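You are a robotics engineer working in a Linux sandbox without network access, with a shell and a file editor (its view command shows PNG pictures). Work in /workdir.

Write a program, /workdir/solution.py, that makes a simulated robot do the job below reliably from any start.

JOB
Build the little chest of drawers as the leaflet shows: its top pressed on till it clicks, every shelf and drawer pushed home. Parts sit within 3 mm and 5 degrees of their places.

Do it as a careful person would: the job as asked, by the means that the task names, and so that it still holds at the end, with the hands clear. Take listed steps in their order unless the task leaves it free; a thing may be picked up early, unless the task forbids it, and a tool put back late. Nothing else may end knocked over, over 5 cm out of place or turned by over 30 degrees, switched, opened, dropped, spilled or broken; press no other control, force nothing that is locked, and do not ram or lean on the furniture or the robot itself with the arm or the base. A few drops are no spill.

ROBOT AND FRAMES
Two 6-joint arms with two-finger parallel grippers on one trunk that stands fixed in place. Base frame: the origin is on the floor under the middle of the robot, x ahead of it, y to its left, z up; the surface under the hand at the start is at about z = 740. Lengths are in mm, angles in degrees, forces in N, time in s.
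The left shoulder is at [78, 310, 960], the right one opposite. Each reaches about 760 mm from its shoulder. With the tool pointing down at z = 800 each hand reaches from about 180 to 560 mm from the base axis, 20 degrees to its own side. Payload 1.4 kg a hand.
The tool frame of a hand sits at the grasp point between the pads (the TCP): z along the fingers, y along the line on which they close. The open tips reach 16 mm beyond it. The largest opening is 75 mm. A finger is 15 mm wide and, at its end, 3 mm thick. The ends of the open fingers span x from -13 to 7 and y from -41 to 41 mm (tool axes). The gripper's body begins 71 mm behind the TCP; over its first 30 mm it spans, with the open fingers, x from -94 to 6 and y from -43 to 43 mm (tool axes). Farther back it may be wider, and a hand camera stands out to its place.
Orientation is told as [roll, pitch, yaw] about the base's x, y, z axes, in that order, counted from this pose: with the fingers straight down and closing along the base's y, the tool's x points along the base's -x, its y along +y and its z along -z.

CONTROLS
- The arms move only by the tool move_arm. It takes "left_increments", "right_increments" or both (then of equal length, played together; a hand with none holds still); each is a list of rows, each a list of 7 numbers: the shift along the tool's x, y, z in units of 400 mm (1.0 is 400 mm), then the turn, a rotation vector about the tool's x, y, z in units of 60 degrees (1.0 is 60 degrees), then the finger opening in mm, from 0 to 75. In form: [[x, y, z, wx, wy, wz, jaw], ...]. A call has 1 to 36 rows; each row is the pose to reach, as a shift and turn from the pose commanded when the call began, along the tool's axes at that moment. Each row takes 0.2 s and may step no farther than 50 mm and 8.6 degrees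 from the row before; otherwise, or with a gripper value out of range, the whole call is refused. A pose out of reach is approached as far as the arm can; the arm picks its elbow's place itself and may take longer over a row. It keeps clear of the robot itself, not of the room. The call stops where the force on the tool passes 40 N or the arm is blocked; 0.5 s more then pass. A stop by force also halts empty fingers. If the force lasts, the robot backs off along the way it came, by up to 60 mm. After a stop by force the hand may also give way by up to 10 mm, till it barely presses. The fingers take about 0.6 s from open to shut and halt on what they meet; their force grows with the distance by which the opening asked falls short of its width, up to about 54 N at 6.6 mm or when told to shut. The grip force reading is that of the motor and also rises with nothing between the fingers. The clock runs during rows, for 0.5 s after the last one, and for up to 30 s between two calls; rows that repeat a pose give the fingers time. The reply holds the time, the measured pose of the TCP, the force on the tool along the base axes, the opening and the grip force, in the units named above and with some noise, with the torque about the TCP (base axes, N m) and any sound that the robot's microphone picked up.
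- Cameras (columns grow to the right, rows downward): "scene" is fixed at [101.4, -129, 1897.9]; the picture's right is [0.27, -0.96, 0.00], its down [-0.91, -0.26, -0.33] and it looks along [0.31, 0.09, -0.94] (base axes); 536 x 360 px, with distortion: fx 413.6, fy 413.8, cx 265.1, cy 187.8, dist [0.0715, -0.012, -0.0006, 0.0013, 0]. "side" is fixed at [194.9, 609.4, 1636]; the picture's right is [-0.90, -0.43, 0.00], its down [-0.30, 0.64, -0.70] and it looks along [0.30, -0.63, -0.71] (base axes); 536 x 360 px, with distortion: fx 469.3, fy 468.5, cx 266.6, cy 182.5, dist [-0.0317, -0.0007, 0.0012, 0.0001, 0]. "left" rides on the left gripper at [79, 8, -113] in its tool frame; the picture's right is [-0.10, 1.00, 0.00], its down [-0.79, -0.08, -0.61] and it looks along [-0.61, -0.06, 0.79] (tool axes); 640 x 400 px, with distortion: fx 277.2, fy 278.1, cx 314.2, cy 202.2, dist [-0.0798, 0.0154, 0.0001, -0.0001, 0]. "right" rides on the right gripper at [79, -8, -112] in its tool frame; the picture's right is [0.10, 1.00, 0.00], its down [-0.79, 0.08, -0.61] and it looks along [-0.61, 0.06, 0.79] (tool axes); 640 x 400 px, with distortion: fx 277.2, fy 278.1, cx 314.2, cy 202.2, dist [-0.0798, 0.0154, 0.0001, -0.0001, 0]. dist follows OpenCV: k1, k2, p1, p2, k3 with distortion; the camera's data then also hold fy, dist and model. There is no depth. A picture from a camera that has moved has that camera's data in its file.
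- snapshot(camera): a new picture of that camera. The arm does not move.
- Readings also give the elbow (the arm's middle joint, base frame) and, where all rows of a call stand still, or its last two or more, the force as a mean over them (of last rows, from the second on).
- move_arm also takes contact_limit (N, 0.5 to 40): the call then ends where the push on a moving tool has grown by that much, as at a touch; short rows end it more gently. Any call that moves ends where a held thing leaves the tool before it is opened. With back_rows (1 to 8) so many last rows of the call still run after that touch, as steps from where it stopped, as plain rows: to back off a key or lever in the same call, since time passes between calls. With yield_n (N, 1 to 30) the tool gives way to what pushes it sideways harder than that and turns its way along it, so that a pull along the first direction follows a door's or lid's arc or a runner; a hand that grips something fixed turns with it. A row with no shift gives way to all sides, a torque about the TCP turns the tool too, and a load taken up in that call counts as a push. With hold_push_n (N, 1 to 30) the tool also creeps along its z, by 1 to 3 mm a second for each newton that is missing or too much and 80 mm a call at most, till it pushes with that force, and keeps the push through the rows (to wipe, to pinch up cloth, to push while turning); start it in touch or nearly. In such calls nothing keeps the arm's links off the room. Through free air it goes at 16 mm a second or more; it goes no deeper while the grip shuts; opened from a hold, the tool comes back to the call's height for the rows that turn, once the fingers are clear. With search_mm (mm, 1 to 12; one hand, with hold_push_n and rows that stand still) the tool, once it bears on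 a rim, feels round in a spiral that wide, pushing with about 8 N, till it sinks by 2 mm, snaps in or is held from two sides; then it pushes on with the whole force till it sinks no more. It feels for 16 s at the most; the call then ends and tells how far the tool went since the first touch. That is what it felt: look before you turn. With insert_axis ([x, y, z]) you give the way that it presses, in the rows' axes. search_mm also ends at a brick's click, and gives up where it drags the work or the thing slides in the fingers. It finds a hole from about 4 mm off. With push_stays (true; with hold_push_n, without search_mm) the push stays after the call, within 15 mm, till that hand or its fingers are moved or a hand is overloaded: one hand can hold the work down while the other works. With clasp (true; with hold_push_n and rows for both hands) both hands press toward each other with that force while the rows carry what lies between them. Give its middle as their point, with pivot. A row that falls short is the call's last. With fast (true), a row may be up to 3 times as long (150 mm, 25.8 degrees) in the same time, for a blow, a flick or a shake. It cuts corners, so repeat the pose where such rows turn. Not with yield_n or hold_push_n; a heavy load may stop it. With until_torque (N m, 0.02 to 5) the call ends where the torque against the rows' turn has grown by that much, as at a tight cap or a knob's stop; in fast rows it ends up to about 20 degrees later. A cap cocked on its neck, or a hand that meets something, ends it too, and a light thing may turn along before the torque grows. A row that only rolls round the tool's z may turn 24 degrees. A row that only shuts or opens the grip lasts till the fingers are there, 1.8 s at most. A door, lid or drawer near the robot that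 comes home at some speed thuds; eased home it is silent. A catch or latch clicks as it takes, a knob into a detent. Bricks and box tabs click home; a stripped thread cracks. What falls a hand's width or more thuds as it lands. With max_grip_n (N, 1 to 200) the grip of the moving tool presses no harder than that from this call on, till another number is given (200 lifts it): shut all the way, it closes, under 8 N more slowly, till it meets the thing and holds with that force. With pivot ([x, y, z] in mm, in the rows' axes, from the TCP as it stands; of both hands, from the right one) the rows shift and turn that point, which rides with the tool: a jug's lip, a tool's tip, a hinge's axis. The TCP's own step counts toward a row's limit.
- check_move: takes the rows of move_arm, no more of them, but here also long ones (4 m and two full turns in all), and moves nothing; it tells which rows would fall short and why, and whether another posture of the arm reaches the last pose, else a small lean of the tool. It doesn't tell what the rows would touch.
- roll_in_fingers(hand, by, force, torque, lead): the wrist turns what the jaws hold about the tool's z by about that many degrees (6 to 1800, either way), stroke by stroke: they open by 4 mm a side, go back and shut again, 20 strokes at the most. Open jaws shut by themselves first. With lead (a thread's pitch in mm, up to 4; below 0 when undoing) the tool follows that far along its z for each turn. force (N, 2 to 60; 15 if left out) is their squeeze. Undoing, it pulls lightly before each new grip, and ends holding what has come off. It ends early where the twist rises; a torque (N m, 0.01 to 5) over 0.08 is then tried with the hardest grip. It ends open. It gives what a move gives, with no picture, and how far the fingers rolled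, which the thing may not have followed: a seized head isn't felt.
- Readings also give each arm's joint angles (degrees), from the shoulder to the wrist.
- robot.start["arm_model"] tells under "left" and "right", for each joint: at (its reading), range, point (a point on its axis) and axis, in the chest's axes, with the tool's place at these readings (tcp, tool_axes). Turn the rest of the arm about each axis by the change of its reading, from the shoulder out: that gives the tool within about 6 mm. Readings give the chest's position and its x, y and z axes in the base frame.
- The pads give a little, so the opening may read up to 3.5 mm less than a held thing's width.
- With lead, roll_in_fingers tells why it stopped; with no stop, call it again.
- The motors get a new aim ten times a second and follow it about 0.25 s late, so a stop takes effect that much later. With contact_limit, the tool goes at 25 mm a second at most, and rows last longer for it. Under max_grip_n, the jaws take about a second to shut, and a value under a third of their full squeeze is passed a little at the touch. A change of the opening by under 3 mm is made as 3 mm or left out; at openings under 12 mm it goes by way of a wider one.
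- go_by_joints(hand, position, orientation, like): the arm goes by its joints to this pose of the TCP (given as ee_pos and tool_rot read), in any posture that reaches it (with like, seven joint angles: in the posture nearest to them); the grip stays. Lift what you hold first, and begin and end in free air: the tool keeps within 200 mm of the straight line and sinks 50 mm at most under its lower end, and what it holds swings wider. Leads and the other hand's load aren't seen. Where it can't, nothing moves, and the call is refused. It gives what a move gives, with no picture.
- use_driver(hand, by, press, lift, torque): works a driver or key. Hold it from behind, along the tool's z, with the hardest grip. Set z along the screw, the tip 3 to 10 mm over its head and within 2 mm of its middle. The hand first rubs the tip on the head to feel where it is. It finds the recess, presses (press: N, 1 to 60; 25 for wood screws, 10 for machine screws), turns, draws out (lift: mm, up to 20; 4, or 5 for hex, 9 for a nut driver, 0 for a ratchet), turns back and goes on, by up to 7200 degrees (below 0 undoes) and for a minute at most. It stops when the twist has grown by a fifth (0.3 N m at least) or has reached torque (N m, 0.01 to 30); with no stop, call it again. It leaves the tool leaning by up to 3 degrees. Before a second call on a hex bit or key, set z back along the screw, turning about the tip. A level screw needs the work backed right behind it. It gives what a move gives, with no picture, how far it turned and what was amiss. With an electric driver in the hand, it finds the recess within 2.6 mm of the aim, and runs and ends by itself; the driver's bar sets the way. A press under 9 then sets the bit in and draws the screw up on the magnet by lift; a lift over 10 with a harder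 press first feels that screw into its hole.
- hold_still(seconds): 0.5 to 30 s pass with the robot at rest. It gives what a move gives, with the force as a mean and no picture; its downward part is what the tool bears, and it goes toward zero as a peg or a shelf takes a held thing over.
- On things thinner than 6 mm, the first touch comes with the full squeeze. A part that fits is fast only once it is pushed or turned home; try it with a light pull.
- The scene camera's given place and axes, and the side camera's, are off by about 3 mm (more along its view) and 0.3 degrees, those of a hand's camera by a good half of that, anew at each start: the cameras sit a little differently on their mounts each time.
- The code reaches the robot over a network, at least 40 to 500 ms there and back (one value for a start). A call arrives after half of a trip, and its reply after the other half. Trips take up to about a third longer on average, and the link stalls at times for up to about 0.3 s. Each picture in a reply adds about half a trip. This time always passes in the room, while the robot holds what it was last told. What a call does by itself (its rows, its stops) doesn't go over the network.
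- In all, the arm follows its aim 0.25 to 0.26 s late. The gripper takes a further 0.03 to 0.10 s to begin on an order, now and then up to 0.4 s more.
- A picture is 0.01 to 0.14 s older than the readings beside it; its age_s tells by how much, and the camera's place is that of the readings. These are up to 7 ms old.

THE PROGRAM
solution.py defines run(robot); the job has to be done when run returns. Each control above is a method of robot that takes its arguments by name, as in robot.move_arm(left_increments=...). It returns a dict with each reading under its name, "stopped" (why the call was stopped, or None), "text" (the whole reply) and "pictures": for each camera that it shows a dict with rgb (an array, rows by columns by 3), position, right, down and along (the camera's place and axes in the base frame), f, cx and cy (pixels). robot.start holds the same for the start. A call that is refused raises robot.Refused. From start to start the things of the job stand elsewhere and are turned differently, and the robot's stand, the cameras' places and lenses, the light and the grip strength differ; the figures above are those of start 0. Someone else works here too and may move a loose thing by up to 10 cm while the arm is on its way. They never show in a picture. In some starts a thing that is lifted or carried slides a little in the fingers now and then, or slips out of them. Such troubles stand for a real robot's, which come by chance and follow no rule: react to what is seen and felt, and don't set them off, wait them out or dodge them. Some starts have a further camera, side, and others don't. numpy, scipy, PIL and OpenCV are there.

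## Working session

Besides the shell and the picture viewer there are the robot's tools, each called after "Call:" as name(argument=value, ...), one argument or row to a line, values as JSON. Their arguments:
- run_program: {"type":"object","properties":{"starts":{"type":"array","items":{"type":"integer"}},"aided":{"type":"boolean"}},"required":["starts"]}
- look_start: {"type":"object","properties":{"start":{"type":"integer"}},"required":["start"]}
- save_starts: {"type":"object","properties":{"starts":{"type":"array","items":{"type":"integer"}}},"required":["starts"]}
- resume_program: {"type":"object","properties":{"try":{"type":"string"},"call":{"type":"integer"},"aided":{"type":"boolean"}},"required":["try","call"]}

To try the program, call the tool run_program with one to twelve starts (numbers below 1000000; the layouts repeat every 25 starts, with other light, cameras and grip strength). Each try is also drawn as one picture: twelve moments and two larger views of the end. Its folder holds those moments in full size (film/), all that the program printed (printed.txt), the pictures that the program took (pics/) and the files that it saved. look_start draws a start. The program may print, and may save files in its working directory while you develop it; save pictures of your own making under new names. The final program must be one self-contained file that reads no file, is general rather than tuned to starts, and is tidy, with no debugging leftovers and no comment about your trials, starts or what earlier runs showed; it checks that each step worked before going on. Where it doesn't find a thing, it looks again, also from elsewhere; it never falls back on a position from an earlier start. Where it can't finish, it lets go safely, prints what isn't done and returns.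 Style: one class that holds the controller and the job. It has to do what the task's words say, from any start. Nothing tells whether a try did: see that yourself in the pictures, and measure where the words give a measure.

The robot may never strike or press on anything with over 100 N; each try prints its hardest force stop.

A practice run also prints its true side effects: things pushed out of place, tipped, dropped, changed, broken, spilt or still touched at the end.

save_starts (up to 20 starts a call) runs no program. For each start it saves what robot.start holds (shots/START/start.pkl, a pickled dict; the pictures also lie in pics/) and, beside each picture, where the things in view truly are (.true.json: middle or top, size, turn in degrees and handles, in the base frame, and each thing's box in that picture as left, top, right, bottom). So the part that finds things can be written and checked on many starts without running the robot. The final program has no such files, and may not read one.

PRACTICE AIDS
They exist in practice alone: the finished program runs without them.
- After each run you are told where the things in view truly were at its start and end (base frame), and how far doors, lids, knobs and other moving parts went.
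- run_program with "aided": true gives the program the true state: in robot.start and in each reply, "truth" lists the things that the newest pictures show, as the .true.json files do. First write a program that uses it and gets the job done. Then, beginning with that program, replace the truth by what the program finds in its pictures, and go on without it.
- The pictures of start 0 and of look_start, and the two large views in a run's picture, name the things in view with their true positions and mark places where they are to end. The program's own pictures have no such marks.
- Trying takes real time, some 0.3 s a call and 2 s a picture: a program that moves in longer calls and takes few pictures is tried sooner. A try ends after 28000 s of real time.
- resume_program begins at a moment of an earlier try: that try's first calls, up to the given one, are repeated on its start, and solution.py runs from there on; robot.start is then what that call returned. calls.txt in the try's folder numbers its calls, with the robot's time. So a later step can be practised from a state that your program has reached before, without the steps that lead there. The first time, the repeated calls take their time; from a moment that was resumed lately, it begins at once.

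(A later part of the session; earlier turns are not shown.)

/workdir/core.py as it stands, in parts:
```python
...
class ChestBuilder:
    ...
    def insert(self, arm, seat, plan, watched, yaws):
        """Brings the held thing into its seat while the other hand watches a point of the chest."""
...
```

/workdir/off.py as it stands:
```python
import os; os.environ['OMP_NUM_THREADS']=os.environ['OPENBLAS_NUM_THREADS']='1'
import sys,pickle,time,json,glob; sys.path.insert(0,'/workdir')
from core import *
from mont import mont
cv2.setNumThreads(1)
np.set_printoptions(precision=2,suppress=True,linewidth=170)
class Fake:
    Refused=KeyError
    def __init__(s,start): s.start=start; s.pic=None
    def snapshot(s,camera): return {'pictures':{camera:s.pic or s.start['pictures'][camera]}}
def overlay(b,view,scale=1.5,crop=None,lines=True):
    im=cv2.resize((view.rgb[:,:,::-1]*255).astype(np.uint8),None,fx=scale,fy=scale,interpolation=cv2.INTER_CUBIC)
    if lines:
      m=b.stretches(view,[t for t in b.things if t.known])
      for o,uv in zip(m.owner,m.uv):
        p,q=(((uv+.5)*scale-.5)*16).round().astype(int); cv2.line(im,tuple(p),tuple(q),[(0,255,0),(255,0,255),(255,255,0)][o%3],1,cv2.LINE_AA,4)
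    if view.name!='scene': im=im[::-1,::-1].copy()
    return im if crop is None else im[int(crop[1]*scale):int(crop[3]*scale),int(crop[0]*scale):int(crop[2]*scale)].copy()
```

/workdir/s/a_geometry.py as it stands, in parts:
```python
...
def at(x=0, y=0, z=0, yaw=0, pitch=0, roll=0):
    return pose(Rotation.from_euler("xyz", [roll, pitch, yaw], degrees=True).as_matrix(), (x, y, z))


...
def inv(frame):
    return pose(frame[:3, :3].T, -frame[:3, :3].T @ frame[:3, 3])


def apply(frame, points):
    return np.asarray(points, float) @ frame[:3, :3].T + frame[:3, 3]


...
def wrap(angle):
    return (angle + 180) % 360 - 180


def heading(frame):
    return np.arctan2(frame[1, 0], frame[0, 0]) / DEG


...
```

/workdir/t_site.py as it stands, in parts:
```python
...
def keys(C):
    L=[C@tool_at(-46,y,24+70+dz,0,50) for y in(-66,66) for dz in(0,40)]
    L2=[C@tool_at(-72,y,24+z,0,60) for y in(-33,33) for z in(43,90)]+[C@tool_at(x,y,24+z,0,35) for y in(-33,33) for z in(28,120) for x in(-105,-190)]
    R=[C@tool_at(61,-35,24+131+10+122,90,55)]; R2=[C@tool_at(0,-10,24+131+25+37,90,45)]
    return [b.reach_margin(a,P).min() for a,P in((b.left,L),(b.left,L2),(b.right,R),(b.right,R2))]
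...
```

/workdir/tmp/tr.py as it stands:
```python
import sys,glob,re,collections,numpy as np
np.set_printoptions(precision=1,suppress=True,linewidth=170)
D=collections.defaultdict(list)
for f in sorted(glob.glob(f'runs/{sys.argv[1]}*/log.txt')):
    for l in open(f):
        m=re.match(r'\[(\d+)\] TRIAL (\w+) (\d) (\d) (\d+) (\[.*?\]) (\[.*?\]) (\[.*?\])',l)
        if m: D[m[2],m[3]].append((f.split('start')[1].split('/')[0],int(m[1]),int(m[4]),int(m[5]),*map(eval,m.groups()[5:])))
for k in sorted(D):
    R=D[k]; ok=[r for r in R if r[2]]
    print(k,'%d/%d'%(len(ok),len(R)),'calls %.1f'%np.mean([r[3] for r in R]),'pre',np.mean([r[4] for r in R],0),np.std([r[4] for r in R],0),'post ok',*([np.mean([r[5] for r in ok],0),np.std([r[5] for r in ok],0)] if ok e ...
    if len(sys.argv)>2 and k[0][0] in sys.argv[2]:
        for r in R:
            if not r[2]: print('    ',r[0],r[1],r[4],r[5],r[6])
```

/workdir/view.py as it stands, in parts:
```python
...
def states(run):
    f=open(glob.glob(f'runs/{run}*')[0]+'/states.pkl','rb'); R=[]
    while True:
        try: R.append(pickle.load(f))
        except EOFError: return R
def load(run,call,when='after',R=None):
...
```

```bash
cd /workdir && cat s/f_hands.py; cat dev.py
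```

```text
    # ------------------------------------------------------------ taking and leaving

    def scan(self):
        """Looks for the lost things with the fixed camera."""
        for arm in self.arms:
            self.park(arm)
        view = self.snapshot("scene")
        self.fit(view, self.tracked())
        self.search_all(view)

    def locate(self, thing):
        """Looks for a lost thing with the fixed camera, then with the hands' cameras from several sides."""
        if not thing.known:
            self.scan()
        for arm in (self.right, self.left):
            for spot in TOURS[arm.hand]:
                goal = self.board.local @ tool_at(*spot)
                if not thing.known and not arm.load and self.merit(arm, [goal], self.moving_points(arm), 40)[0] > 8:
                    self.park(self.other(arm))
                    self.travel(arm, goal)
                    self.search_all(self.look(arm))
        if not thing.known:
            raise RuntimeError(f"the {thing.kind} is not to be found")

    def merit(self, arm, tools, points, room=6, ignore=()):
        """Up to 15: how easily the arm reaches each pose while these points of the tool keep their room."""
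        tools = np.array(tools)
        return np.minimum(np.minimum(self.reach_margin(arm, tools), 15),
                          15 * self.clearance(points, tools, ignore) / room)

    def grip_merits(self, arm, thing, choices, frame, targets=()):
        """How well each grip serves for taking a thing at a pose and for bringing it to its targets."""
        tools, merits = np.array([grip.tool for grip in choices]), np.full(len(choices), 15.)
        neighbours = self.family(self.board) if thing.parent is self.board else [thing, self.board]
        for opening in {grip.opening for grip in choices}:
            these = np.array([grip.opening == opening for grip in choices])
            for way in (0, 45):
                merits[these] = np.minimum(merits[these], self.merit(arm, backed_off(thing, frame @ tools[these], way),
                                                                     hand_points(opening), 6, neighbours))
        for target in targets:
            merits = np.minimum(merits, self.reach_margin(arm, target @ tools))
        return merits

    def confirm(self, arm, thing):
        """Looks whether a thing is still where it was."""
        before = self.place(thing)
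        self.look(arm)
        if not thing.known or max(apart(before, self.place(thing))) > 15:
            raise RuntimeError(f"the {thing.kind} is not where it was")

    def grasp(self, arm, thing, choices, targets=()):
        """Closes the fingers on a thing, with the first of the grips that serves well enough."""
        if arm.load is thing:
            return
        self.locate(thing)
        merits = self.grip_merits(arm, thing, choices, self.place(thing), targets)
        if merits.max() < 0:
            raise RuntimeError(f"the {arm.hand} hand cannot get at the {thing.kind}")
        grip = choices[np.minimum(merits, 8).argmax()]
        self.park(self.other(arm))
        self.travel(arm, backed_off(thing, self.place(thing) @ grip.tool, 60), grip.opening)
        self.confirm(arm, thing)
        self.work_with(arm, np.zeros(3))
        self.settle(arm, backed_off(thing, self.place(thing) @ grip.tool, 32), 2.5, 1)
        self.confirm(arm, thing)
        self.settle(arm, self.place(thing) @ grip.tool, 1.8, 2)
        self.set_jaw(arm, 0, 6)
        if abs(arm.gap + 1 - grip.width) > 3.5 or arm.gap < 1.2:
            self.set_jaw(arm, grip.opening)
            self.let_move(thing, 3, 3)
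            raise RuntimeError(f"the fingers missed the {thing.kind}")
        error = inv(grip.tool) @ inv(self.place(thing)) @ self.tool(arm)
        squared = twisted(np.r_[error[:3, 3], rotvec(error[:3, :3])] * (1, 0, 1, 0, 1, 0))
        self.put(thing, arm, inv(grip.tool @ squared), .8, .7)
        self.let_move(thing, 1, 1)
        arm.load, arm.opening = thing, grip.opening

    def carry(self, arm, *frames, **manner):
        """Moves the held thing in straight lines through these poses."""
        self.move(arm, *[frame @ inv(arm.load.local) for frame in frames], **manner)

    def release(self, arm, parent=None, opening=None):
        thing = arm.load
        arm.load, arm.lead = None, np.zeros(6)
        self.put(thing, parent, inv(self.place(parent)) @ self.place(thing), 1.5, 1.5)
        self.follow(arm, [arm.joints] * 2, (0, 0))
        self.set_jaw(arm, opening or arm.opening)

    def set_down(self, arm, frame):
        thing = arm.load
        self.carry(arm, at(z=40) @ self.place(thing))
        self.travel(arm, at(z=25) @ frame @ inv(thing.local))
        self.look(arm)
        self.work_with(arm, np.zeros(3))
        self.settle(arm, at(z=6) @ frame @ inv(thing.local), 2.5, 2)
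        self.carry(arm, at(z=-3) @ frame, step=5)
        self.release(arm)
        self.move(arm, at(z=50) @ self.tool(arm), step=20)
        self.look(arm)

    def free_stages(self, thing):
        """The free places for gripping a thing anew, and their worth: most where the left hand gets at its front."""
        stages = self.board.local @ np.array(STAGES.get(thing.kind, [])).reshape(-1, 4, 4)
        stages = stages[self.clearance(SKINS[thing.kind], stages, [thing, self.board]) > 8]
        return stages, [1 if self.grip_merits(self.left, thing, FRONT_GRIPS[thing.kind], stage).max() > 6 else .3
                        for stage in stages]

    def lay_aside(self, arm):
        """Sets the held thing down on the best stage in reach, or else on any free part of the board."""
        thing = arm.load
        stages, worths = self.free_stages(thing)
        frames = np.concatenate([stages, self.board.local @ np.array(SPARE_PLACES) @ at(z=-thing.shape.low[2])])
        merits = np.minimum(self.merit(arm, at(z=15) @ frames @ inv(thing.local), hand_points(arm.opening), 6, [self.board]), 10)
        merits[self.clearance(SKINS[thing.kind], frames, [self.board]) < 8] = -1
        merits *= np.r_[worths, np.full(len(SPARE_PLACES), .1)]
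        if merits.max() <= 0:
            raise RuntimeError(f"there is no room to lay the {thing.kind} down")
        self.park(self.other(arm))
        self.set_down(arm, frames[merits.argmax()])

    def restage(self, thing):
        """Moves a shelf or drawer to where the left hand gets at its front end, or at least to where it can be turned."""
        choices, plans = MOVING_GRIPS[thing.kind], []
        tools = np.array([grip.tool for grip in choices])
        taking = [self.grip_merits(arm, thing, choices, self.place(thing)) for arm in self.arms]
        for stage, worth in zip(*self.free_stages(thing)):
            for arm, merits in zip(self.arms, taking):
                merit = np.minimum(merits, self.reach_margin(arm, at(z=15) @ stage @ tools)).max()
                plans.append((min(merit, 10) * worth, arm, stage))
        if not plans:
            raise RuntimeError(f"there is no room to lay the {thing.kind} down")
        _, arm, stage = max(plans, key=lambda plan: plan[0])
        self.grasp(arm, thing, choices, [at(z=15) @ stage])
        self.lay_aside(arm)

    # ------------------------------------------------------------ fitting

    def chest(self):
        if not self.plinth.known:
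            raise RuntimeError("the chest is not where it was")
        return self.plinth.local

    def offset(self, thing, seat, point=(0, 0, 0)):
        """How far a point of a thing is from its place, along the axes of its seat in the chest."""
        return apply(inv(self.chest() @ seat) @ self.place(thing), point) - point

    def watch(self, arm, point, yaws):
        """Points a hand's camera at a point of the chest, from the first of these sides that suits."""
        views = np.array([self.chest() @ tool_at(*point, yaw, lean) @ at(*-(EYE + distance * GAZE))
                          for yaw in yaws for lean in (42, 32, 22) for distance in (290, 350)])
        merits = np.minimum(self.merit(arm, views, hand_points(75), 30), self.arm_gap(arm, self.solve(arm, views)[0]) / 3)
        if merits.max() > 3:
            self.travel(arm, views[np.minimum(merits, 8).argmax()], 75)
            self.look(arm)

    def look_both(self, arm, thing):
        """Looks with both hands, and gives the share of a thing's edges that fit."""
        marks = []
        for looker in (arm, self.other(arm)):
            self.look(looker)
            marks.append((thing.shown, thing.shown * thing.support))
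        shown, fitting = np.sum(marks, 0)
        return fitting / max(shown, 1)

    def feed(self, arm, seat, stops, sway=(0, 0, 0, 0), force=(0, 0, 0)):
        """Leads the held thing, trembling and swaying, through stops: a pose in its seat's frame and the rows to it."""
        last, frames = stops[0][0], []
        for stop, rows in stops:
            frames += [between(last, stop, k / rows) for k in range(1, rows + 1)]
            last = stop
        waves = np.sin(np.outer(np.arange(len(frames)), 2 * np.pi / np.array([5, 7, 5, 12]))) * sway
        frames = [at(*wave) @ frame for wave, frame in zip(waves, frames)] + frames[-1:] * 3
        path = self.joint_path(arm, self.chest() @ seat @ np.array(frames) @ inv(arm.load.local))
        self.follow(arm, path, np.r_[np.full(len(waves), 2.1), 1.4, .9, 0],
                    np.outer(np.r_[np.linspace(0, 1, len(waves)), 1, .5, 0], force))
        self.let_move(arm.load, .7, 1)
        self.let_move(self.plinth, .7, .4)

    def align(self, arm, seat, tip, within):
        """Brings the tip of the held thing to its place at a seat, going by the cameras."""
        for attempt in range(5):
            self.settle(arm, self.chest() @ seat @ inv(arm.load.local), np.min(within), 2 if attempt else 1)
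            self.look_both(arm, arm.load)
            if np.linalg.norm(self.offset(arm.load, seat, tip) / within) < 1:
                break

    def try_entry(self, arm, seat, plan, scatter):
        """Lines the held thing up, feeds it in and tells whether it went."""
        aim = seat @ at(*np.cross(plan.way, self.random.normal(0, scatter, 3)) + 1.5 * scatter * plan.way)
        self.align(arm, aim @ plan.stops[0][0], plan.tips[0], plan.within)
        self.feed(arm, aim, plan.stops, plan.sway)
        self.look_both(arm, arm.load)
        return (np.abs(self.offset(arm.load, seat @ plan.goal, plan.tips)) < plan.fits).all()

    def feed_on(self, arm, seat, plan):
        """Feeds the held thing deeper, as far as the hand has room, and tells whether it followed."""
        stops = np.array([at(*plan.way * way) @ plan.goal for way in np.arange(0, -plan.way @ plan.goal[:3, 3], 3)])
        room = self.clearance(hand_points(arm.opening), self.chest() @ seat @ stops @ inv(arm.load.local))
        count = max((np.minimum.accumulate(room) > 5).sum(), 1)
        self.feed(arm, seat, [(plan.goal, 1), (stops[count - 1], count)], plan.wiggle)
        self.look_both(arm, arm.load)
        return self.offset(arm.load, seat @ stops[count - 1], plan.tips[0]) @ plan.way > -8

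    def withdraw(self, arm, seat, plan):
        """Draws the held thing straight out of its seat."""
        depth, clear = self.offset(arm.load, seat) @ plan.way, plan.stops[0][0][:3, 3] @ plan.way - 3
        rows = int(abs(depth - clear) / 5) + 4
        self.feed(arm, seat, [(at(*plan.way * depth), 1), (at(*plan.way * clear), rows)])

    def insert(self, arm, seat, plan, watched, yaws):
        """Brings the held thing into its seat while the other hand watches a point of the chest."""
        thing = arm.load
        self.park(self.other(arm))
        self.travel(arm, self.chest() @ seat @ at(*-22 * plan.way) @ plan.stops[0][0] @ inv(thing.local))
        self.look(arm)
        self.watch(self.other(arm), watched, yaws)
        self.work_with(arm, apply(thing.local, plan.tips[0]), self.chest()[:3, :3] @ plan.way)
        for attempt in range(6):
            if self.try_entry(arm, seat, plan, min(.3 * attempt, 1)) and (not plan.wiggle or self.feed_on(arm, seat, plan)):
                return
            self.withdraw(arm, seat, plan)
        raise RuntimeError(f"the {thing.kind} does not go in")

    def verify(self, arm, thing, seat, tolerance):
        """Looks whether a part that was let go sits in its place."""
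        self.loosen(thing, (0, 0, 2), 0)
        support = self.look_both(arm, thing)
        if support < .3:
            self.put(thing, None, self.place(thing), 3, 3)
            support = self.look_both(arm, thing)
        if support < .3 or (np.abs(self.offset(thing, seat, thing.shape.corners)) > tolerance).any():
            raise RuntimeError(f"the {thing.kind} does not sit in its place")
        self.put(thing, self.plinth, seat, .4, .3)

    def press(self, arm, force):
        """Builds up a force where the hand stands, and eases it off again. The arm's guard may end this early."""
        shares = np.r_[np.linspace(0, 1, int(np.linalg.norm(force) / 3) + 3), 1, 1]
        try:
            self.follow(arm, [arm.joints] * len(shares), np.ones(len(shares)), np.outer(shares, force))
            self.follow(arm, [arm.joints] * len(shares), np.zeros(len(shares)), np.outer(shares[::-1], force))
        except RuntimeError:
            if not arm.load:
                raise

    def touched_depth(self, arm, thing, seat):
        """Where a shelf or drawer is if the fingertips touch its front, counted from its seat."""
        edge = apply(inv(self.chest() @ seat) @ self.tool(arm), FINGER_EDGE)
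        return edge[(edge[:, 2] > 0) & (edge[:, 2] < thing.shape.high[2]), 0].max(initial=-200) + thing.shape.high[0]

    def push_home(self, thing, seat):
        """Pushes with the fingertips in short strokes: in one long stroke the part may jam and shove the chest."""
        arm, tool, depth = self.left, pusher(thing.kind, seat), self.offset(thing, seat)[0]
        self.travel(arm, self.chest() @ seat @ at(depth - 28) @ tool, 32)
        self.work_with(arm, np.zeros(3), self.chest()[:3, 0])
        self.look(arm)
        depth = self.offset(thing, seat)[0]
        for _ in range(16):
            aim = depth + 14 if depth < -13 else 5
            self.settle(arm, self.chest() @ seat @ at(min(depth, 0) - 7) @ tool, 2.5, 2)
            self.move(arm, self.chest() @ seat @ at(aim, 0, 1) @ tool, step=4)
            self.put(thing, self.plinth, seat @ at(max(depth, self.touched_depth(arm, thing, seat))), (1.5, .6, .6), .5)
            self.let_move(self.plinth, 1, .5)
            self.look(self.right)
            depth = max(depth, self.touched_depth(arm, thing, seat))
            if aim == 5 and depth > -2:
                break
        self.put(thing, self.plinth, seat @ at(min(depth, 0)), (1.5, .5, .4), .3)
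        self.move(arm, self.chest() @ seat @ at(min(depth, 0) - 45) @ tool, step=20)
        self.let_move(self.plinth, 1.5, .7)
        self.look_both(arm, thing)
        if self.offset(thing, seat)[0] < -2.5:
            raise RuntimeError(f"the {thing.kind} is not home")


import pickle, time, traceback, copy
RESUME = None


class Spy:
    def __init__(s, robot):
        s.r = robot; s.start = robot.start; s.Refused = robot.Refused; s.calls = 0; s.last = robot.start; s.truth = robot.start.get('truth'); s.wait = 0
    def __getattr__(s, name):
        def call(**k):
            t = time.time(); s.calls += 1
            r = getattr(s.r, name)(**k); s.wait += time.time() - t
            if name == 'snapshot':
                s.truth = r.get('truth'); s.meta = {a: b for a, b in r['pictures'][k['camera']].items() if a != 'rgb'}
            else: s.last = r
            return r
        return call


def nm(b, t):
    return t.kind[:5].strip() + (t.colour[0] + str(b.drawers.index(t) % 2) if t.kind == 'drawer' else str([x is t for x in b.shelves].index(True)) if t.kind == 'shelf' else '') if t.kind != 'drawer' else t.colour[0] + str([x is t for x in b.drawers].index(True) % 2)


class Dev(ChestBuilder):
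    def __init__(s, robot):
        s.out = open('log.txt', 'w'); s.states = open('states.pkl', 'wb'); s.t0 = time.time()
        s.moves = open('moves.pkl', 'wb')
        if RESUME:
            s.robot = Spy(robot); s.unpack(open(RESUME, 'rb').read()); s.robot.calls = int(RESUME.split('_')[-1][:-4])
        else: super().__init__(Spy(robot))
    def say(s, *a):
        print('[%d]' % s.robot.calls, *[np.round(x, 1).tolist() if isinstance(x, np.ndarray) else '%.2f' % x if isinstance(x, float) else x for x in a], file=s.out, flush=True)
    def state(s): return {k: v for k, v in s.__dict__.items() if k not in ('robot', 'out', 'states', 'moves')}
    def pack(s):
        d = s.state()
        for t in s.things: t.shape = None
        raw = pickle.dumps(d)
        for t in s.things: t.shape = SHAPES[t.kind]
        return raw
    def unpack(s, raw):
        s.__dict__.update(pickle.loads(raw))
        pass
        for t in s.things: t.shape = SHAPES[t.kind]
    def snapshot(s, name):
        view = super().snapshot(name); s.before = None; raw = s.pack(); s.before = raw
        return view
    def dump(s, view):
        before, s.before = s.before, None
        pickle.dump(dict(call=s.robot.calls, cam=view.name, meta=s.robot.meta, before=before, after=s.pack(), truth=s.robot.truth), s.states); s.states.flush()
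    def look(s, arm, *a, **k):
        c0 = s.camera(arm.hand)[0]; t = time.process_time()
        view = super().look(arm, *a, **k); s.dump(view)
        s.say('look', arm.hand[0], '' if view.trusted else 'UNTRUSTED', 'cam moved %.1f %.2f' % apart(c0, s.camera(arm.hand)[0]), ' '.join('%s:%d/%.0f' % (nm(s, x), x.shown, 100 * x.support) for x in s.things if x.shown), 'lost:' + ','.join(nm(s, x) for x in s.things if not x.known), '%.1fs' % (time.process_time() - t))
        return view
    def find_board(s):
        try: super().find_board()
        finally:
            s.dump(SimpleNamespace(name='scene')); s.say('board', s.board.local[:2, 3], heading(s.board.local), 'lost:' + ','.join(nm(s, x) for x in s.things if not x.known))
    def search(s, view, thing, *a, **k):
        r = super().search(view, thing, *a, **k); s.say('search', nm(s, thing), r, s.place(thing)[:3, 3], heading(s.place(thing))); return r
    def send(s, arm, commands):
        try: super().send(arm, commands)
        finally: s.sent(arm, commands)
    def sent(s, arm, commands):
        L = s.robot.last
        pickle.dump(dict(call=s.robot.calls, hand=arm.hand, cmd=np.array(commands[-1]), q=arm.joints, f=L[arm.hand + '_ft_force'], t=L[arm.hand + '_ft_torque'], gap=arm.gap, grip=L[arm.hand + '_grip_force'], text=L['text']), s.moves); s.moves.flush()
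        if L['stopped']: s.say('STOPPED', arm.hand, L['stopped'])
        odd = [l for l in L['text'].split('\n') if not l.startswith(('clock', 'left_', 'right_', 'chest ', 'stops so far', 'left joints', 'right joints'))]
        if odd: s.say('TEXT', odd)
        if np.linalg.norm(L[arm.hand + '_ft_force']) > 20: s.say('FORCE', np.array(L[arm.hand + '_ft_force']))
    def settle(s, arm, goal, *a, **k):
        n = s.robot.calls; r = super().settle(arm, goal, *a, **k); T = s.tool(arm)
        s.say('settle', arm.hand[0], s.robot.calls - n, 'err', T[:3, 3] - goal[:3, 3], rotvec(T[:3, :3] @ goal[:3, :3].T) / DEG); return r
    def set_jaw(s, arm, jaw, *a, **k):
        super().set_jaw(arm, jaw, *a, **k); s.say('jaw', arm.hand[0], jaw, arm.gap, s.robot.last[arm.hand + '_grip_force'])
    def grasp(s, arm, thing, choices, targets=()):
        if thing.known and arm.load is not thing:
            m = s.grip_merits(arm, thing, choices, s.place(thing), targets); k = np.minimum(m, 8).argmax(); s.say('grip', arm.hand[0], nm(s, thing), int(k), float(m[k]), s.place(thing)[:3, 3], heading(s.place(thing)))
        super().grasp(arm, thing, choices, targets)
    def offset(s, thing, seat, point=(0, 0, 0)):
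        r = super().offset(thing, seat, point); s.say('  offset', nm(s, thing), r if r.size < 7 else np.abs(r).max(0)); return r
    def attempt(s, name, step, *a):
        def logged(*a):
            try: step(*a)
            except RuntimeError as e: s.say('TROUBLE', name, e); raise
        s.say('STEP', name)
        import io, contextlib
        with contextlib.redirect_stdout(io.StringIO()): r = super().attempt(name, logged, *a)
        s.stepno = getattr(s, 'stepno', 0) + 1; s.checkpoint('s%d' % s.stepno); return r
    def steps(s):
        return [x for x in super().steps()][s.stepno:] if RESUME else super().steps()
    def push_home(s, thing, seat):
        n = s.robot.calls; c = s.plinth.local
        try: super().push_home(thing, seat)
        finally: s.say('PUSHED', nm(s, thing), s.robot.calls - n, (inv(s.plinth.local @ seat) @ s.place(thing))[:3, 3], 'chest moved %.1f %.1f' % apart(c, s.plinth.local))
    def touched_depth(s, arm, thing, seat):
        r = super().touched_depth(arm, thing, seat); s.say('  touch %.1f' % r, (inv(s.plinth.local @ seat) @ s.tool(arm) @ inv(pusher(thing.kind, seat)))[:3, 3], 'seen %.1f' % (inv(seat) @ thing.local)[0, 3]); return r
    def look_both(s, arm, thing):
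        r = super().look_both(arm, thing); s.say('  support', nm(s, thing), float(r)); return r
    def route(s, arm, goal, points):
        t = time.process_time(); r = super().route(arm, goal, points); s.say('route', arm.hand[0], len(r), goal[:3, 3], '%.1fs' % (time.process_time() - t)); return r
    def try_entry(s, arm, seat, plan, scatter):
        t = arm.load; n = s.robot.calls; ok = super().try_entry(arm, seat, plan, scatter)
        rot = rotvec((inv(s.place(s.plinth) @ seat) @ s.place(t))[:3, :3]) / DEG
        s.say('TRIAL', {'drawer': 'D' + str(t.colour)[0], 'top': 'T', 'back': 'B', 'shelf': 'S'}.get(t.kind, 'U'), 0, int(ok), s.robot.calls - n, np.zeros(3), ChestBuilder.offset(s, t, seat @ plan.goal, plan.tips[0]), rot)
        return ok
    def feed_on(s, arm, seat, plan):
        ok = super().feed_on(arm, seat, plan); s.say('FEDON', nm(s, arm.load), bool(ok), ChestBuilder.offset(s, arm.load, seat, plan.tips[0])); return ok
    def checkpoint(s, name):
        s.before = None; open('ck_%s_%d.pkl' % (name, s.robot.calls), 'wb').write(s.pack()); s.say('CHECKPOINT', name, 'real %.0f wait %.0f cpu %.0f' % (time.time() - s.t0, s.robot.wait, time.process_time()))
    def report(s):
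        for arm in s.arms: e = arm.errors; s.say(arm.hand, 'base', e[:3], e[3:5] / DEG, 'off', e[OFFSET] / DEG, 'lash', e[LASH] / DEG * 10, 'mount', e[MOUNT][:3], 'bias', arm.bias / DEG)
        for t in s.things: s.say(nm(s, t), t.known, s.place(t)[:3, 3], heading(s.place(t)), 'knob', float(t.knob))


def run(robot):
    b = Dev(robot)
    try: script(b)
    except Exception:
        b.say(traceback.format_exc()); print(traceback.format_exc().splitlines()[-1])
    b.checkpoint('end'); b.report()
```

```bash
cd /workdir && ls runs | tail -12; cat lg.sh; ./lg.sh 021_start175 95 150 170
```

```text
019_start0
019_start2
019_start5
019_start7
019_start8
020_start5
021_start175
021_start26
021_start27
021_start32
021_start33
021_start35
#!/bin/bash
# lg.sh run from to [width]: log lines of calls from..to, shortened
awk -v a=$2 -v b=$3 '{ if (match($0,/^\[[0-9]+\]/)) n=substr($0,2,RLENGTH-2)+0; if (n>=a && n<=b) print }' runs/$1*/log.txt | sed -E 's/ (board|shelf[0-3]|[byr][01]):[0-9]+\/[0-9]+//g; s/ lost: / /; s/ cam moved//' | sed '/CHECKPOINT end/,$d' | cut -c1-${4:-150}
[95] settle l 1 err [1.2, 0.8, -2.1] [0.1, -0.1, 0.2]
[96] look l  0.9 0.18 plint:45/83 top:42/85 divid:106/73 left:84/61 back:52/43 0.1s
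[97] settle l 1 err [-0.2, -0.2, -1.0] [-0.1, 0.2, -0.0]
[98] jaw l 0 11.60 54.00
[99] route l 2 [491.0, -54.3, 888.3] 0.1s
[101] look l  0.4 0.08 plint:61/85 right:179/77 divid:73/64 0.1s
[101] route r 2 [431.1, -165.1, 982.6] 0.1s
[103] look r  1.0 0.13 plint:2/94 top:149/68 right:80/58 divid:64/54 left:26/44 back:10/64 0.1s
[104] settle l 1 err [0.3, -0.3, 1.8] [-0.2, -0.1, -0.2]
[105] look l  0.4 0.06 plint:69/81 right:168/76 divid:73/66 0.1s
[106] look r  0.4 0.05 plint:2/92 top:148/67 right:80/58 divid:53/51 left:6/59 back:4/74 0.1s
[106]   support divid 0.60
[106]   offset divid [0.7, -0.2, 2.0]
[108] look l  0.4 0.12 plint:84/83 right:149/69 divid:67/71 0.1s
[109] look r  0.5 0.07 plint:2/91 top:148/67 right:80/60 divid:42/54 0.1s
[109]   support divid 0.65
[109]   offset divid [[1.4, -1.9, 10.7]]
[109] TRIAL U 0 1 6 [0.0, 0.0, 0.0] [1.4, -1.9, 10.7] [0.3, -1.9, -0.6]
[111] look l  0.7 0.09 plint:81/84 right:152/70 divid:68/74 0.1s
[112] look r  0.3 0.05 plint:2/93 top:147/66 right:80/61 divid:42/50 left:3/58 back:2/72 0.1s
[112]   support divid 0.65
[112]   offset divid [1.1, -2.0, 17.0]
[114] look l  0.6 0.03 plint:81/83 right:152/71 divid:68/73 0.1s
[115] look r  0.2 0.03 plint:2/92 top:148/67 right:80/60 divid:40/52 left:3/57 back:2/68 0.1s
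[115]   support divid 0.66
[115]   offset divid [0.6, -2.0, 16.8]
[117] look l  0.4 0.17 plint:81/84 right:151/69 divid:68/74 0.1s
[118] look r  0.2 0.03 plint:2/93 top:149/68 right:80/62 divid:37/53 left:3/57 back:2/68 0.1s
[118]   support divid 0.67
[118]   offset divid [0.6, -2.0, 16.8]
[120] look l  0.6 0.10 plint:83/83 right:153/69 divid:68/74 0.1s
[121] look r  0.2 0.03 plint:2/93 top:149/67 right:80/61 divid:33/38 left:3/56 back:2/71 0.2s
[121]   support divid 0.62
[121]   offset divid [0.2, -1.9, 16.7]
[123] jaw l 32 31.50 0.20
[125] look l  1.2 0.10 plint:70/78 right:111/74 divid:70/41 0.2s
[126] look r  0.2 0.02 plint:2/93 top:149/69 right:80/65 divid:54/10 left:6/72 back:4/67 0.4s
[126]   support divid 0.28
[127] look l  0.0 0.01 plint:66/80 right:111/74 divid:106/48 0.3s
[128] search divid False [521.7, -95.0, 798.9] -53.10
[128] look r  0.0 0.01 plint:2/94 top:149/68 right:80/64 divid:61/19 left:6/73 back:4/68 lost:divid 0.4s
[128]   support divid 0.37
[128]   offset divid [6.9, 7.4, 27.7]
[128] TROUBLE stand the divider the divider does not sit in its place
[130] route l 3 [170.0, 460.0, 1010.0] 0.1s
[131] route r 2 [170.0, -460.0, 1010.0] 0.1s
[133] search divid True [540.2, -81.3, 798.9] -69.17
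[133] grip l divid 0 15.00 [540.2, -81.3, 798.9] -69.17
[133] route l 3 [505.9, 0.3, 910.3] 0.1s
[135] search plint True [535.6, -49.2, 749.2] -69.38
[135] look l  0.3 0.11 plint:80/17 right:53/37 divid:116/43 8.0s
[136] settle l 1 err [-0.5, -1.1, 1.0] [0.2, -0.3, -0.2]
[137] look l  1.0 0.24 plint:72/67 right:146/69 divid:84/57 0.4s
[139] settle l 2 err [-0.9, -1.2, 0.7] [-0.0, 0.2, -0.1]
[140] jaw l 0 11.60 54.10
[141] route l 2 [517.5, -4.9, 888.9] 0.1s
[143] look l  0.4 0.21 plint:54/77 right:179/73 divid:88/59 0.3s
[143] route r 2 [424.8, -89.0, 982.2] 0.1s
[145] look r  0.6 0.03 top:71/80 right:76/60 divid:40/24 left:103/53 back:18/36 0.3s
[146] TROUBLE stand the divider something holds the left arm up
[148] route r 2 [170.0, -460.0, 1010.0] 0.1s
[149] route l 2 [516.0, -4.8, 888.8] 0.1s
```

```bash
cd /workdir && cat tmp/rel.py | head -30; python tmp/rel.py 021_start175 103 128 'divider' | cut -c1-150
```

```text
# rel.py RUN from to name : truth of things whose name contains NAME, in the frame of the divider (truth) ; and chest estimate error
import sys; sys.path.insert(0,'/workdir')
from view import *
R=states(sys.argv[1]); last=None
for s in R:
    if int(sys.argv[2])<=s['call']<=int(sys.argv[3]) and s['truth']:
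        T=s['truth']; d=[x for x in T if 'divider' in x['name']] or [x for x in T if 'chest top' in x['name']]
        if not d: continue
        d=d[0]; D=pickle.loads(s['after']); C=D['plinth'].local
        y=d['yaw']+90; y=y if abs(wrap(y-heading(C)))<90 else y+180
        F=at(*d['centre'][:2],749,y)
        print(s['call'],s['cam'][0],'chest',np.round(F[:2,3],1),'dz %.1f'%d['centre'][2],'est',np.round((inv(F)@C)[:2,3],1),[np.round(apply(inv(F),x['centre']),1).tolist() for x in T if sys.argv[4] in x['name'] and np.linalg.norm(apply(inv(F),x['centre'])[:2])<220])
103 r chest [529. -98.] dz 883.0 est [-10.5  -1.4] [[0.0, 0.0, 134.0]]
105 l chest [528. -97.] dz 860.0 est [-9.1 -1.2] [[0.0, 0.0, 111.0]]
106 r chest [528. -97.] dz 860.0 est [-9.1 -1.1] [[0.0, 0.0, 111.0]]
108 l chest [527. -98.] dz 851.0 est [-9.4  0.2] [[-0.0, 0.0, 102.0]]
109 r chest [527. -98.] dz 851.0 est [-9.2  0.1] [[-0.0, 0.0, 102.0]]
111 l chest [528. -99.] dz 851.0 est [-10.1  -0.4] [[-0.0, -0.0, 102.0]]
112 r chest [528. -99.] dz 851.0 est [-10.2  -0.3] [[-0.0, -0.0, 102.0]]
114 l chest [528. -99.] dz 851.0 est [-10.1  -0.1] [[-0.0, -0.0, 102.0]]
115 r chest [528. -99.] dz 851.0 est [-10.   -0.1] [[-0.0, -0.0, 102.0]]
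117 l chest [ 528. -100.] dz 851.0 est [-10.5   0.4] [[-0.0, -0.0, 102.0]]
118 r chest [ 528. -100.] dz 851.0 est [-10.5   0.5] [[-0.0, -0.0, 102.0]]
120 l chest [ 529. -100.] dz 851.0 est [-10.9  -0.3] [[-0.0, -0.0, 102.0]]
121 r chest [ 529. -100.] dz 851.0 est [-10.9  -0.3] [[-0.0, -0.0, 102.0]]
125 l chest [ 529. -100.] dz 835.0 est [-11.   -0.2] [[0.0, -0.0, 86.0]]
126 r chest [ 529. -100.] dz 835.0 est [-10.9  -0.2] [[0.0, -0.0, 86.0]]
127 l chest [ 529. -100.] dz 835.0 est [-11.   -0.2] [[0.0, -0.0, 86.0]]
128 r chest [ 529. -100.] dz 835.0 est [-11.   -0.2] [[0.0, -0.0, 86.0]]
```

```bash
cd /workdir && python tmp/tr.py 021 U | cut -c1-150
```

```text
('B', '0') 5/5 calls 12.8 pre [0. 0. 0.] [0. 0. 0.] post ok [2.3 1.2 2.8] [0.2 1.2 0.8]
('Db', '0') 2/2 calls 19.5 pre [0. 0. 0.] [0. 0. 0.] post ok [-2.2  0.3  0.9] [0.5 0.1 0.5]
('Dr', '0') 2/2 calls 12.5 pre [0. 0. 0.] [0. 0. 0.] post ok [-1.   0.2  0.4] [0.3 0.4 0.1]
('Dy', '0') 2/2 calls 14.0 pre [0. 0. 0.] [0. 0. 0.] post ok [-1.9 -0.3  0.6] [0.5 0.1 0.3]
('S', '0') 12/12 calls 15.1 pre [0. 0. 0.] [0. 0. 0.] post ok [-1.1 -0.1  0.5] [1.6 0.4 0.3]
('T', '0') 5/5 calls 8.8 pre [0. 0. 0.] [0. 0. 0.] post ok [ 0.4 -0.1  2. ] [0.1 0.2 0.2]
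('U', '0') 19/27 calls 9.5 pre [0. 0. 0.] [0. 0. 0.] post ok [ 0.9 -1.   9. ] [0.7 0.8 2.5]
     27 85 [0.0, 0.0, 0.0] [2.5, 0.3, 14.6] [0.0, -2.0, 0.1]
     27 133 [0.0, 0.0, 0.0] [0.2, -0.9, 12.0] [0.0, -1.5, 0.1]
     33 112 [0.0, 0.0, 0.0] [4.3, 0.4, 14.5] [0.2, -2.3, 0.0]
     33 119 [0.0, 0.0, 0.0] [4.5, 2.2, 15.4] [0.5, -2.3, 0.1]
     33 164 [0.0, 0.0, 0.0] [3.6, 1.4, 15.1] [0.2, -2.1, -0.1]
     33 175 [0.0, 0.0, 0.0] [4.2, 1.0, 14.8] [0.2, -2.2, 0.0]
     33 182 [0.0, 0.0, 0.0] [0.6, 3.0, 14.7] [0.7, -0.7, -0.0]
     33 231 [0.0, 0.0, 0.0] [1.6, -1.7, 12.0] [-0.2, -1.5, -0.5]
```

```bash
cd /workdir && cat > tmp/rel.py <<'E'
# rel.py RUN from to name : truth of things whose name contains NAME, in the true plinth's frame
import sys; sys.path.insert(0,'/workdir')
from view import *
R=states(sys.argv[1]); last=None; F=None
for s in R:
    if s['truth']:
        T=s['truth']; d=[x for x in T if 'plinth' in x['name']]; tag='p'
        if not d and s['call']>330: d=[x for x in T if 'divider' in x['name']]; tag='d'
        if d:
            d=d[0]; C=pickle.loads(s['after'])['plinth'].local
            y=d['yaw']+90; y=y if abs(wrap(y-heading(C)))<90 else y+180
            F=at(*d['centre'][:2],749,y); dz=d['centre'][2]
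        else: tag='-'
        if int(sys.argv[2])<=s['call']<=int(sys.argv[3]) and F is not None:
            row=[np.round(apply(inv(F),x['centre']),1).tolist()+[round(wrap(2*(x['yaw']+90-heading(F)))/2,1)] for x in T if sys.argv[4] in x['name'] and np.linalg.norm(apply(inv(F),x['centre'])[:2])<220]
            if (row,F.tolist())!=last: print(s['call'],s['cam'][0],tag,np.round(F[:2,3],1),'%.0f z%.0f'%(heading(F),dz),row)
            last=(row,F.tolist())
E
python tmp/rel.py 021_start175 103 128 'divider' | cut -c1-150; python - <<'E'
import sys; sys.path.insert(0,'/workdir')
from view import *
R=states('021_start175')
print([ (x['name'],x['centre'],x.get('yaw'),x.get('size')) for x in R[30]['truth']][:4]); print(R[30]['truth'][0].keys())
E
```

```text
103 r p [528. -99.] -50 z761 [[-0.1, 1.4, 134.0, np.float64(0.0)]]
105 l p [528. -99.] -50 z761 [[-1.5, 1.3, 111.0, np.float64(1.0)]]
108 l p [528. -99.] -50 z761 [[-1.4, -0.1, 102.0, np.float64(1.0)]]
111 l p [528. -99.] -50 z761 [[0.0, -0.0, 102.0, np.float64(1.0)]]
117 l p [528. -99.] -50 z761 [[0.8, -0.6, 102.0, np.float64(1.0)]]
120 l p [529. -99.] -50 z761 [[0.8, -0.6, 102.0, np.float64(1.0)]]
125 l - [529. -99.] -50 z761 [[0.8, -0.6, 86.0, np.float64(0.0)]]
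[('chest side', [556.0, 228.0, 833.0], -90.0, [12.0, 128.0, 163.0]), ('chest divider', [550.0, 184.0, 833.0], -90.0, [12.0, 116.0, 163.0]), ('chest side', [481.0, -145.0, 835.0], -140.0, [12.0, 128.0, 163.0]), ('chest back panel', [550.0, 267.0, 820.0], 0.0, [127.0, 6.0, 130.0])]
dict_keys(['name', 'centre', 'size', 'yaw', 'tilt', 'foot_top_z'])
```

```bash
cd /workdir && ./lg.sh 021_start26 200 245 230; python tmp/rel.py 021_start26 205 245 'chest top' | cut -c1-150
```

```text
[201] settle r 2 err [-0.4, -0.3, -0.2] [-0.0, 0.2, -0.0]
[202] jaw r 0 15.60 59.30
[203] route r 3 [532.7, -76.5, 982.8] 0.2s
[205] look r  0.3 0.06 top:223/71 0.1s
[205] route l 2 [457.5, 13.0, 1012.6] 0.1s
[207] look l  0.5 0.12 plint:7/27 top:134/67 right:74/72 divid:73/64 left:68/52 back:4/6 0.1s
[208] settle r 1 err [0.6, -1.3, 0.4] [0.1, -0.1, -0.4]
[209] look r  0.6 0.03 top:223/72 0.1s
[210] look l  0.3 0.06 plint:7/38 top:141/69 right:56/68 divid:64/62 left:52/52 back:5/6 0.1s
[210]   support top 0.71
[210]   offset top [1.0, 0.0, 0.7]
[212] look r  0.1 0.17 top:218/74 right:55/80 divid:16/90 left:1/93 0.1s
[213] look l  0.2 0.09 plint:7/41 top:138/69 right:50/65 divid:52/58 left:44/64 back:4/8 0.1s
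[213]   support top 0.72
[213]   offset top [[0.3, 0.2, 1.7]]
[213] TRIAL T 0 1 6 [0.0, 0.0, 0.0] [0.3, 0.2, 1.7] [0.5, -0.3, -0.0]
[214] STOPPED right stopped in row 11 (right hand): the arm was blocked; the commanded pose is now the measured one
[214] TEXT ['stopped in row 11 (right hand): the arm was blocked; the commanded pose is now the measured one']
[215] STOPPED right stopped in row 12 (right hand): the arm was blocked; the commanded pose is now the measured one
[215] TEXT ['stopped in row 12 (right hand): the arm was blocked; the commanded pose is now the measured one']
[216] STOPPED right stopped in row 13 (right hand): the arm was blocked; the commanded pose is now the measured one
[216] TEXT ['stopped in row 13 (right hand): the arm was blocked; the commanded pose is now the measured one']
[217] STOPPED right stopped in row 14 (right hand): the arm was blocked; the commanded pose is now the measured one
[217] TEXT ['heard: snap', 'stopped in row 14 (right hand): the arm was blocked; the commanded pose is now the measured one']
[219] TEXT ["right hand out of reach, approached as far as the arm can: row 1 (row 1: the arm can't take that pose from this posture; short by 0.0 mm and 3.0 degrees)"]
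[219] TROUBLE press the top on the right arm was stopped
[222] grip r top 4 15.00 [533.6, -76.1, 902.2] -49.69
[222] route l 2 [170.0, 460.0, 1010.0] 0.1s
[223] route r 2 [533.7, -76.1, 1001.2] 0.1s
[226] look r  0.4 0.02 top:127/78 divid:21/62 left:14/89 0.1s
[227] settle r 1 err [-1.5, -0.0, -2.0] [-0.2, 0.4, 0.1]
[228] look r  0.5 0.12 top:131/77 divid:19/76 left:12/87 0.1s
[229] settle r 1 err [0.4, 0.8, 1.2] [0.0, -0.3, 0.2]
[230] jaw r 0 15.60 59.00
[231] route r 2 [533.7, -75.5, 984.7] 0.1s
[232] TROUBLE press the top on something holds the right arm up
[234] route r 2 [533.7, -75.5, 984.7] 0.1s
[235] TROUBLE press the top on something holds the right arm up
[237] route r 2 [533.7, -75.5, 984.7] 0.1s
[239] look r  1.1 0.21 top:189/69 right:18/39 0.1s
[239] route l 2 [424.2, 53.1, 1042.6] 0.1s
[241] search plint False [532.7, -76.9, 749.5] -49.89
[241] look l  1.4 0.08 plint:51/17 top:120/70 right:14/39 divid:14/22 left:42/17 back:6/31 lost:plint 7.6s
[241] TROUBLE press the top on the chest is not where it was
[243] route l 2 [170.0, 460.0, 1010.0] 0.1s
[245] search plint False [532.7, -76.9, 749.5] -49.89
205 r p [529. -79.] -50 z761 [[0.0, 0.0, 215.0, np.float64(0.0)]]
207 l p [529. -79.] -50 z761 [[0.0, 0.0, 214.0, np.float64(0.0)]]
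209 r p [529. -79.] -50 z761 [[0.0, 0.0, 195.0, np.float64(0.0)]]
212 r p [529. -79.] -50 z761 [[-0.8, 0.6, 178.0, np.float64(0.0)]]
226 r p [530. -78.] -50 z761 [[0.0, 0.0, 177.0, np.float64(0.0)]]
239 r p [499. -92.] -51 z776 [[2.1, 13.7, 191.0, np.float64(1.0)]]
241 l p [499. -92.] -51 z775 [[2.1, 13.7, 190.0, np.float64(1.0)]]
```

```bash
cd /workdir && python - <<'E'
import pickle, numpy as np, glob
def moves(run):
    f=open('runs/%s/moves.pkl'%run,'rb'); out=[]
    while True:
        try: out.append(pickle.load(f))
        except EOFError: return out
for m in moves('021_start26'):
    if 208<=m['call']<=221: print(m['call'],m['hand'][0],np.round(np.degrees(m['cmd']),1),np.round(np.degrees(m['q']),1),m['f'])
import sys; sys.path.insert(0,'/workdir')
S=pickle.load(open('shots/0/start.pkl','rb')); print(S['arm_model']['right']['range'])
E
grep -h "out of reach" runs/021*/log.txt | cut -c1-220
```

```text
208 r [ 22.4  22.6  88.5  19.4  76.6 -12.5] [ 22.4  23.2  89.2  20.8  76.9 -12.4] [-4.6, -1.8, -3.2]
211 r [ 22.5  23.   92.6  15.1  76.5 -12.7] [ 22.6  23.4  92.9  16.3  76.8 -12.8] [3.2, 1.7, 0.6]
214 r [ 22.3  30.   96.4  30.9  78.2 -12.3] [ 22.4  24.   92.   17.3  76.7 -12.5] [3.1, 0.5, 1.6]
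215 r [ 22.1  31.7  96.5  34.   78.4 -12.2] [ 22.3  24.1  91.9  17.2  76.5 -12.6] [-1.3, -1.0, 1.7]
216 r [ 22.   32.9  97.3  36.5  78.6 -12.3] [ 22.3  24.3  91.9  17.1  76.3 -12.8] [-0.1, -0.1, 5.3]
217 r [ 22.   34.2  98.   38.9  78.8 -12.4] [ 22.3  24.4  92.   17.1  76.3 -12.7] [-2.0, 0.2, 6.6]
218 r [ 22.3  24.4  91.8  17.3  76.3 -12.8] [ 22.3  24.4  91.8  17.3  76.4 -12.8] [-2.6, -1.4, 4.3]
219 r [ 22.3  24.4  91.8  17.3  76.3 -12.8] [ 22.4  24.3  91.8  17.4  76.4 -12.8] [-1.2, -0.2, 0.3]
220 l [ 34.8  18.7  82.5  35.3  78.5 -11.5] [ 34.6  19.1  81.6  36.2  79.2 -11.9] [3.6, -3.0, 1.3]
[[-148.0, 173.0], [-88.0, 118.0], [0.0, 0.0], [2.0, 175.0], [-88.0, 88.0], [2.0, 178.0], [-118.0, 118.0]]
[219] TEXT ["right hand out of reach, approached as far as the arm can: row 1 (row 1: the arm can't take that pose from this posture; short by 0.0 mm and 3.0 degrees)"]
```

```bash
cd /workdir && grep -h "out of reach" runs/0*/log.txt | cut -c1-260 | head -5; grep -n "STEP\|PUSHED" runs/021_start27/log.txt | tail -8 | cut -c1-120;  ./lg.sh 021_start27 320 410 130 | grep -v " look \|route"
```

```text
[687] TEXT ["left hand out of reach, approached as far as the arm can: row 1 (row 1: the arm would meet the robot's body; short by 6.0 mm and 1.0 degrees)"]
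[689] TEXT ["left hand out of reach, approached as far as the arm can: row 5 (row 5: the arm would meet the robot's body; short by 4.0 mm and 2.0 degrees)"]
[693] TEXT ["left hand out of reach, approached as far as the arm can: row 3 (row 3: the arm would meet the robot's body; short by 12.0 mm and 0.0 degrees)"]
[694] TEXT ["left hand out of reach, approached as far as the arm can: row 1 (row 1: the arm would meet the robot's body; short by 10.0 mm and 1.0 degrees)"]
[696] TEXT ["left hand out of reach, approached as far as the arm can: row 1 (row 1: the arm would meet the robot's body; short by 40.0 mm and 3.0 degrees)"]
195:[154] STEP stand the left side
238:[186] STEP slide the back down
289:[229] STEP press the top on
325:[262] STEP slide a shelf in
422:[337] PUSHED shelf3 48 [0.1, 0.1, -0.1] chest moved 61.9 8.2
424:[337] STEP slide a shelf in
525:[416] PUSHED shelf2 38 [-0.5, 0.0, 0.3] chest moved 29.2 3.6
527:[416] STEP slide a shelf in
[320]   touch -41.9 [-38.4, -2.4, 9.1] seen -56.1
[321]   touch -42.0 [-38.4, -2.4, 9.1] seen -42.5
[322] settle l 1 err [0.2, 0.8, -2.0] [0.1, 0.2, 0.1]
[323]   touch -28.2 [-24.3, -1.4, 10.3] seen -42.5
[324]   touch -28.3 [-24.4, -1.3, 10.3] seen -28.2
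[325] settle l 1 err [0.6, 0.4, -0.1] [0.2, 0.1, 0.0]
[326]   touch -15.7 [-10.5, -0.9, 11.9] seen -28.2
[327]   touch -15.7 [-10.5, -0.7, 11.9] seen -15.7
[328] settle l 1 err [0.7, 0.3, 1.1] [-0.1, -0.0, -0.0]
[329]   touch -3.3 [2.7, -1.2, 14.1] seen -15.7
[330]   touch -3.4 [2.6, -1.3, 14.1] seen -3.3
[332] settle l 2 err [1.8, 0.2, 1.5] [-0.2, -0.3, 0.1]
[333]   touch 2.9 [7.2, -0.4, 11.1] seen -3.3
[334]   touch 2.9 [7.3, -0.2, 11.1] seen 2.9
[337]   support shelf3 0.57
[337]   offset shelf3 [0.1, 0.1, -0.1]
[337] PUSHED shelf3 48 [0.1, 0.1, -0.1] chest moved 61.9 8.2
[337] CHECKPOINT s9 real 342 wait 286 cpu 38
[337] STEP slide a shelf in
[337] grip l shelf2 1 6.65 [385.6, 34.0, 757.2] -0.92
[341] settle l 1 err [-0.7, 0.3, 1.4] [0.2, -0.1, -0.3]
[343] settle l 1 err [-0.0, -0.6, 0.8] [-0.1, -0.1, 0.1]
[344] jaw l 0 58.70 53.40
[350] settle l 1 err [1.5, -0.4, 1.2] [-0.2, -0.2, 0.1]
[352]   support shelf2 0.66
[352]   offset shelf2 [-0.0, 1.9, 1.3]
[354] settle l 2 err [-1.8, 0.0, -1.9] [0.1, 0.1, -0.2]
[356]   support shelf2 0.66
[356]   offset shelf2 [-3.9, -2.6, -3.6]
[358] settle l 2 err [-0.8, 1.4, -1.5] [0.1, 0.2, -0.0]
[360]   support shelf2 0.71
[360]   offset shelf2 [-2.5, -0.4, -1.7]
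[361] settle l 1 err [-0.7, 0.9, -0.2] [0.1, 0.2, -0.0]
[363]   support shelf2 0.70
[363]   offset shelf2 [-2.1, -1.6, -1.0]
[364] settle l 1 err [0.1, -0.2, -0.2] [0.0, -0.1, 0.1]
[366]   support shelf2 0.68
[366]   offset shelf2 [-0.8, 0.1, -0.0]
[370]   support shelf2 0.73
[370]   offset shelf2 [[1.8, -0.2, 0.1]]
[370] TRIAL S 0 1 21 [0.0, 0.0, 0.0] [1.8, -0.2, 0.1] [-0.5, -1.1, -4.3]
[373]   support shelf2 0.65
[373]   offset shelf2 [-4.4, -0.2, -0.6]
[373] FEDON shelf2 True [-76.4, -0.2, -0.6]
[375] jaw l 74 73.80 0.00
[378]   support shelf2 0.78
[378]   offset shelf2 [[-77.1, -0.3, 0.2]]
[378]   offset shelf2 [-77.0, 0.0, -0.9]
[380]   offset shelf2 [-76.9, 0.0, -0.9]
[381] settle l 1 err [0.2, 1.9, -1.1] [0.1, 0.1, 0.1]
[382]   touch -66.7 [-66.8, 2.1, 1.7] seen -76.9
[383]   touch -74.4 [-74.5, 1.7, 1.8] seen -68.6
[384] settle l 1 err [0.2, -1.6, 1.7] [-0.1, -0.3, 0.1]
[385]   touch -63.6 [-62.2, 0.0, 4.0] seen -68.6
[386]   touch -74.2 [-72.9, -0.8, 4.2] seen -65.1
[388] settle l 2 err [1.0, 0.6, -1.1] [-0.0, -0.0, -0.0]
[389]   touch -66.5 [-64.7, 1.8, 4.4] seen -65.1
[390]   touch -73.1 [-71.3, 1.2, 4.5] seen -67.6
[391] settle l 1 err [-0.5, -0.9, 1.0] [-0.1, 0.1, -0.1]
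[392]   touch -65.7 [-63.0, 0.7, 6.0] seen -67.6
[393]   touch -71.5 [-68.9, 0.4, 6.1] seen -65.7
[394] settle l 1 err [-1.2, -0.4, -0.2] [-0.1, 0.3, -0.1]
[395]   touch -58.3 [-54.8, 0.4, 9.5] seen -65.7
[396]   touch -58.5 [-55.0, 0.3, 9.6] seen -59.2
[397] settle l 1 err [-0.0, -1.2, 1.1] [0.0, -0.4, 0.0]
[398]   touch -46.2 [-42.7, -0.6, 9.4] seen -59.2
[399]   touch -46.3 [-42.8, -0.6, 9.3] seen -46.3
[400] settle l 1 err [0.8, -0.9, 0.9] [-0.0, -0.1, -0.2]
[401]   touch -32.7 [-30.5, 0.3, 7.1] seen -46.3
[402]   touch -32.8 [-30.6, 0.3, 7.1] seen -32.7
[403] settle l 1 err [-0.5, -0.7, -0.9] [-0.0, -0.0, -0.0]
[404]   touch -19.8 [-17.2, 0.2, 7.8] seen -32.7
[405]   touch -19.8 [-17.2, 0.1, 7.8] seen -19.8
[407] settle l 2 err [0.4, 1.1, -0.4] [-0.1, -0.1, 0.2]
[408]   touch -7.6 [-2.9, 2.3, 11.9] seen -19.8
[409]   touch -7.5 [-2.8, 2.4, 11.9] seen -7.6
```

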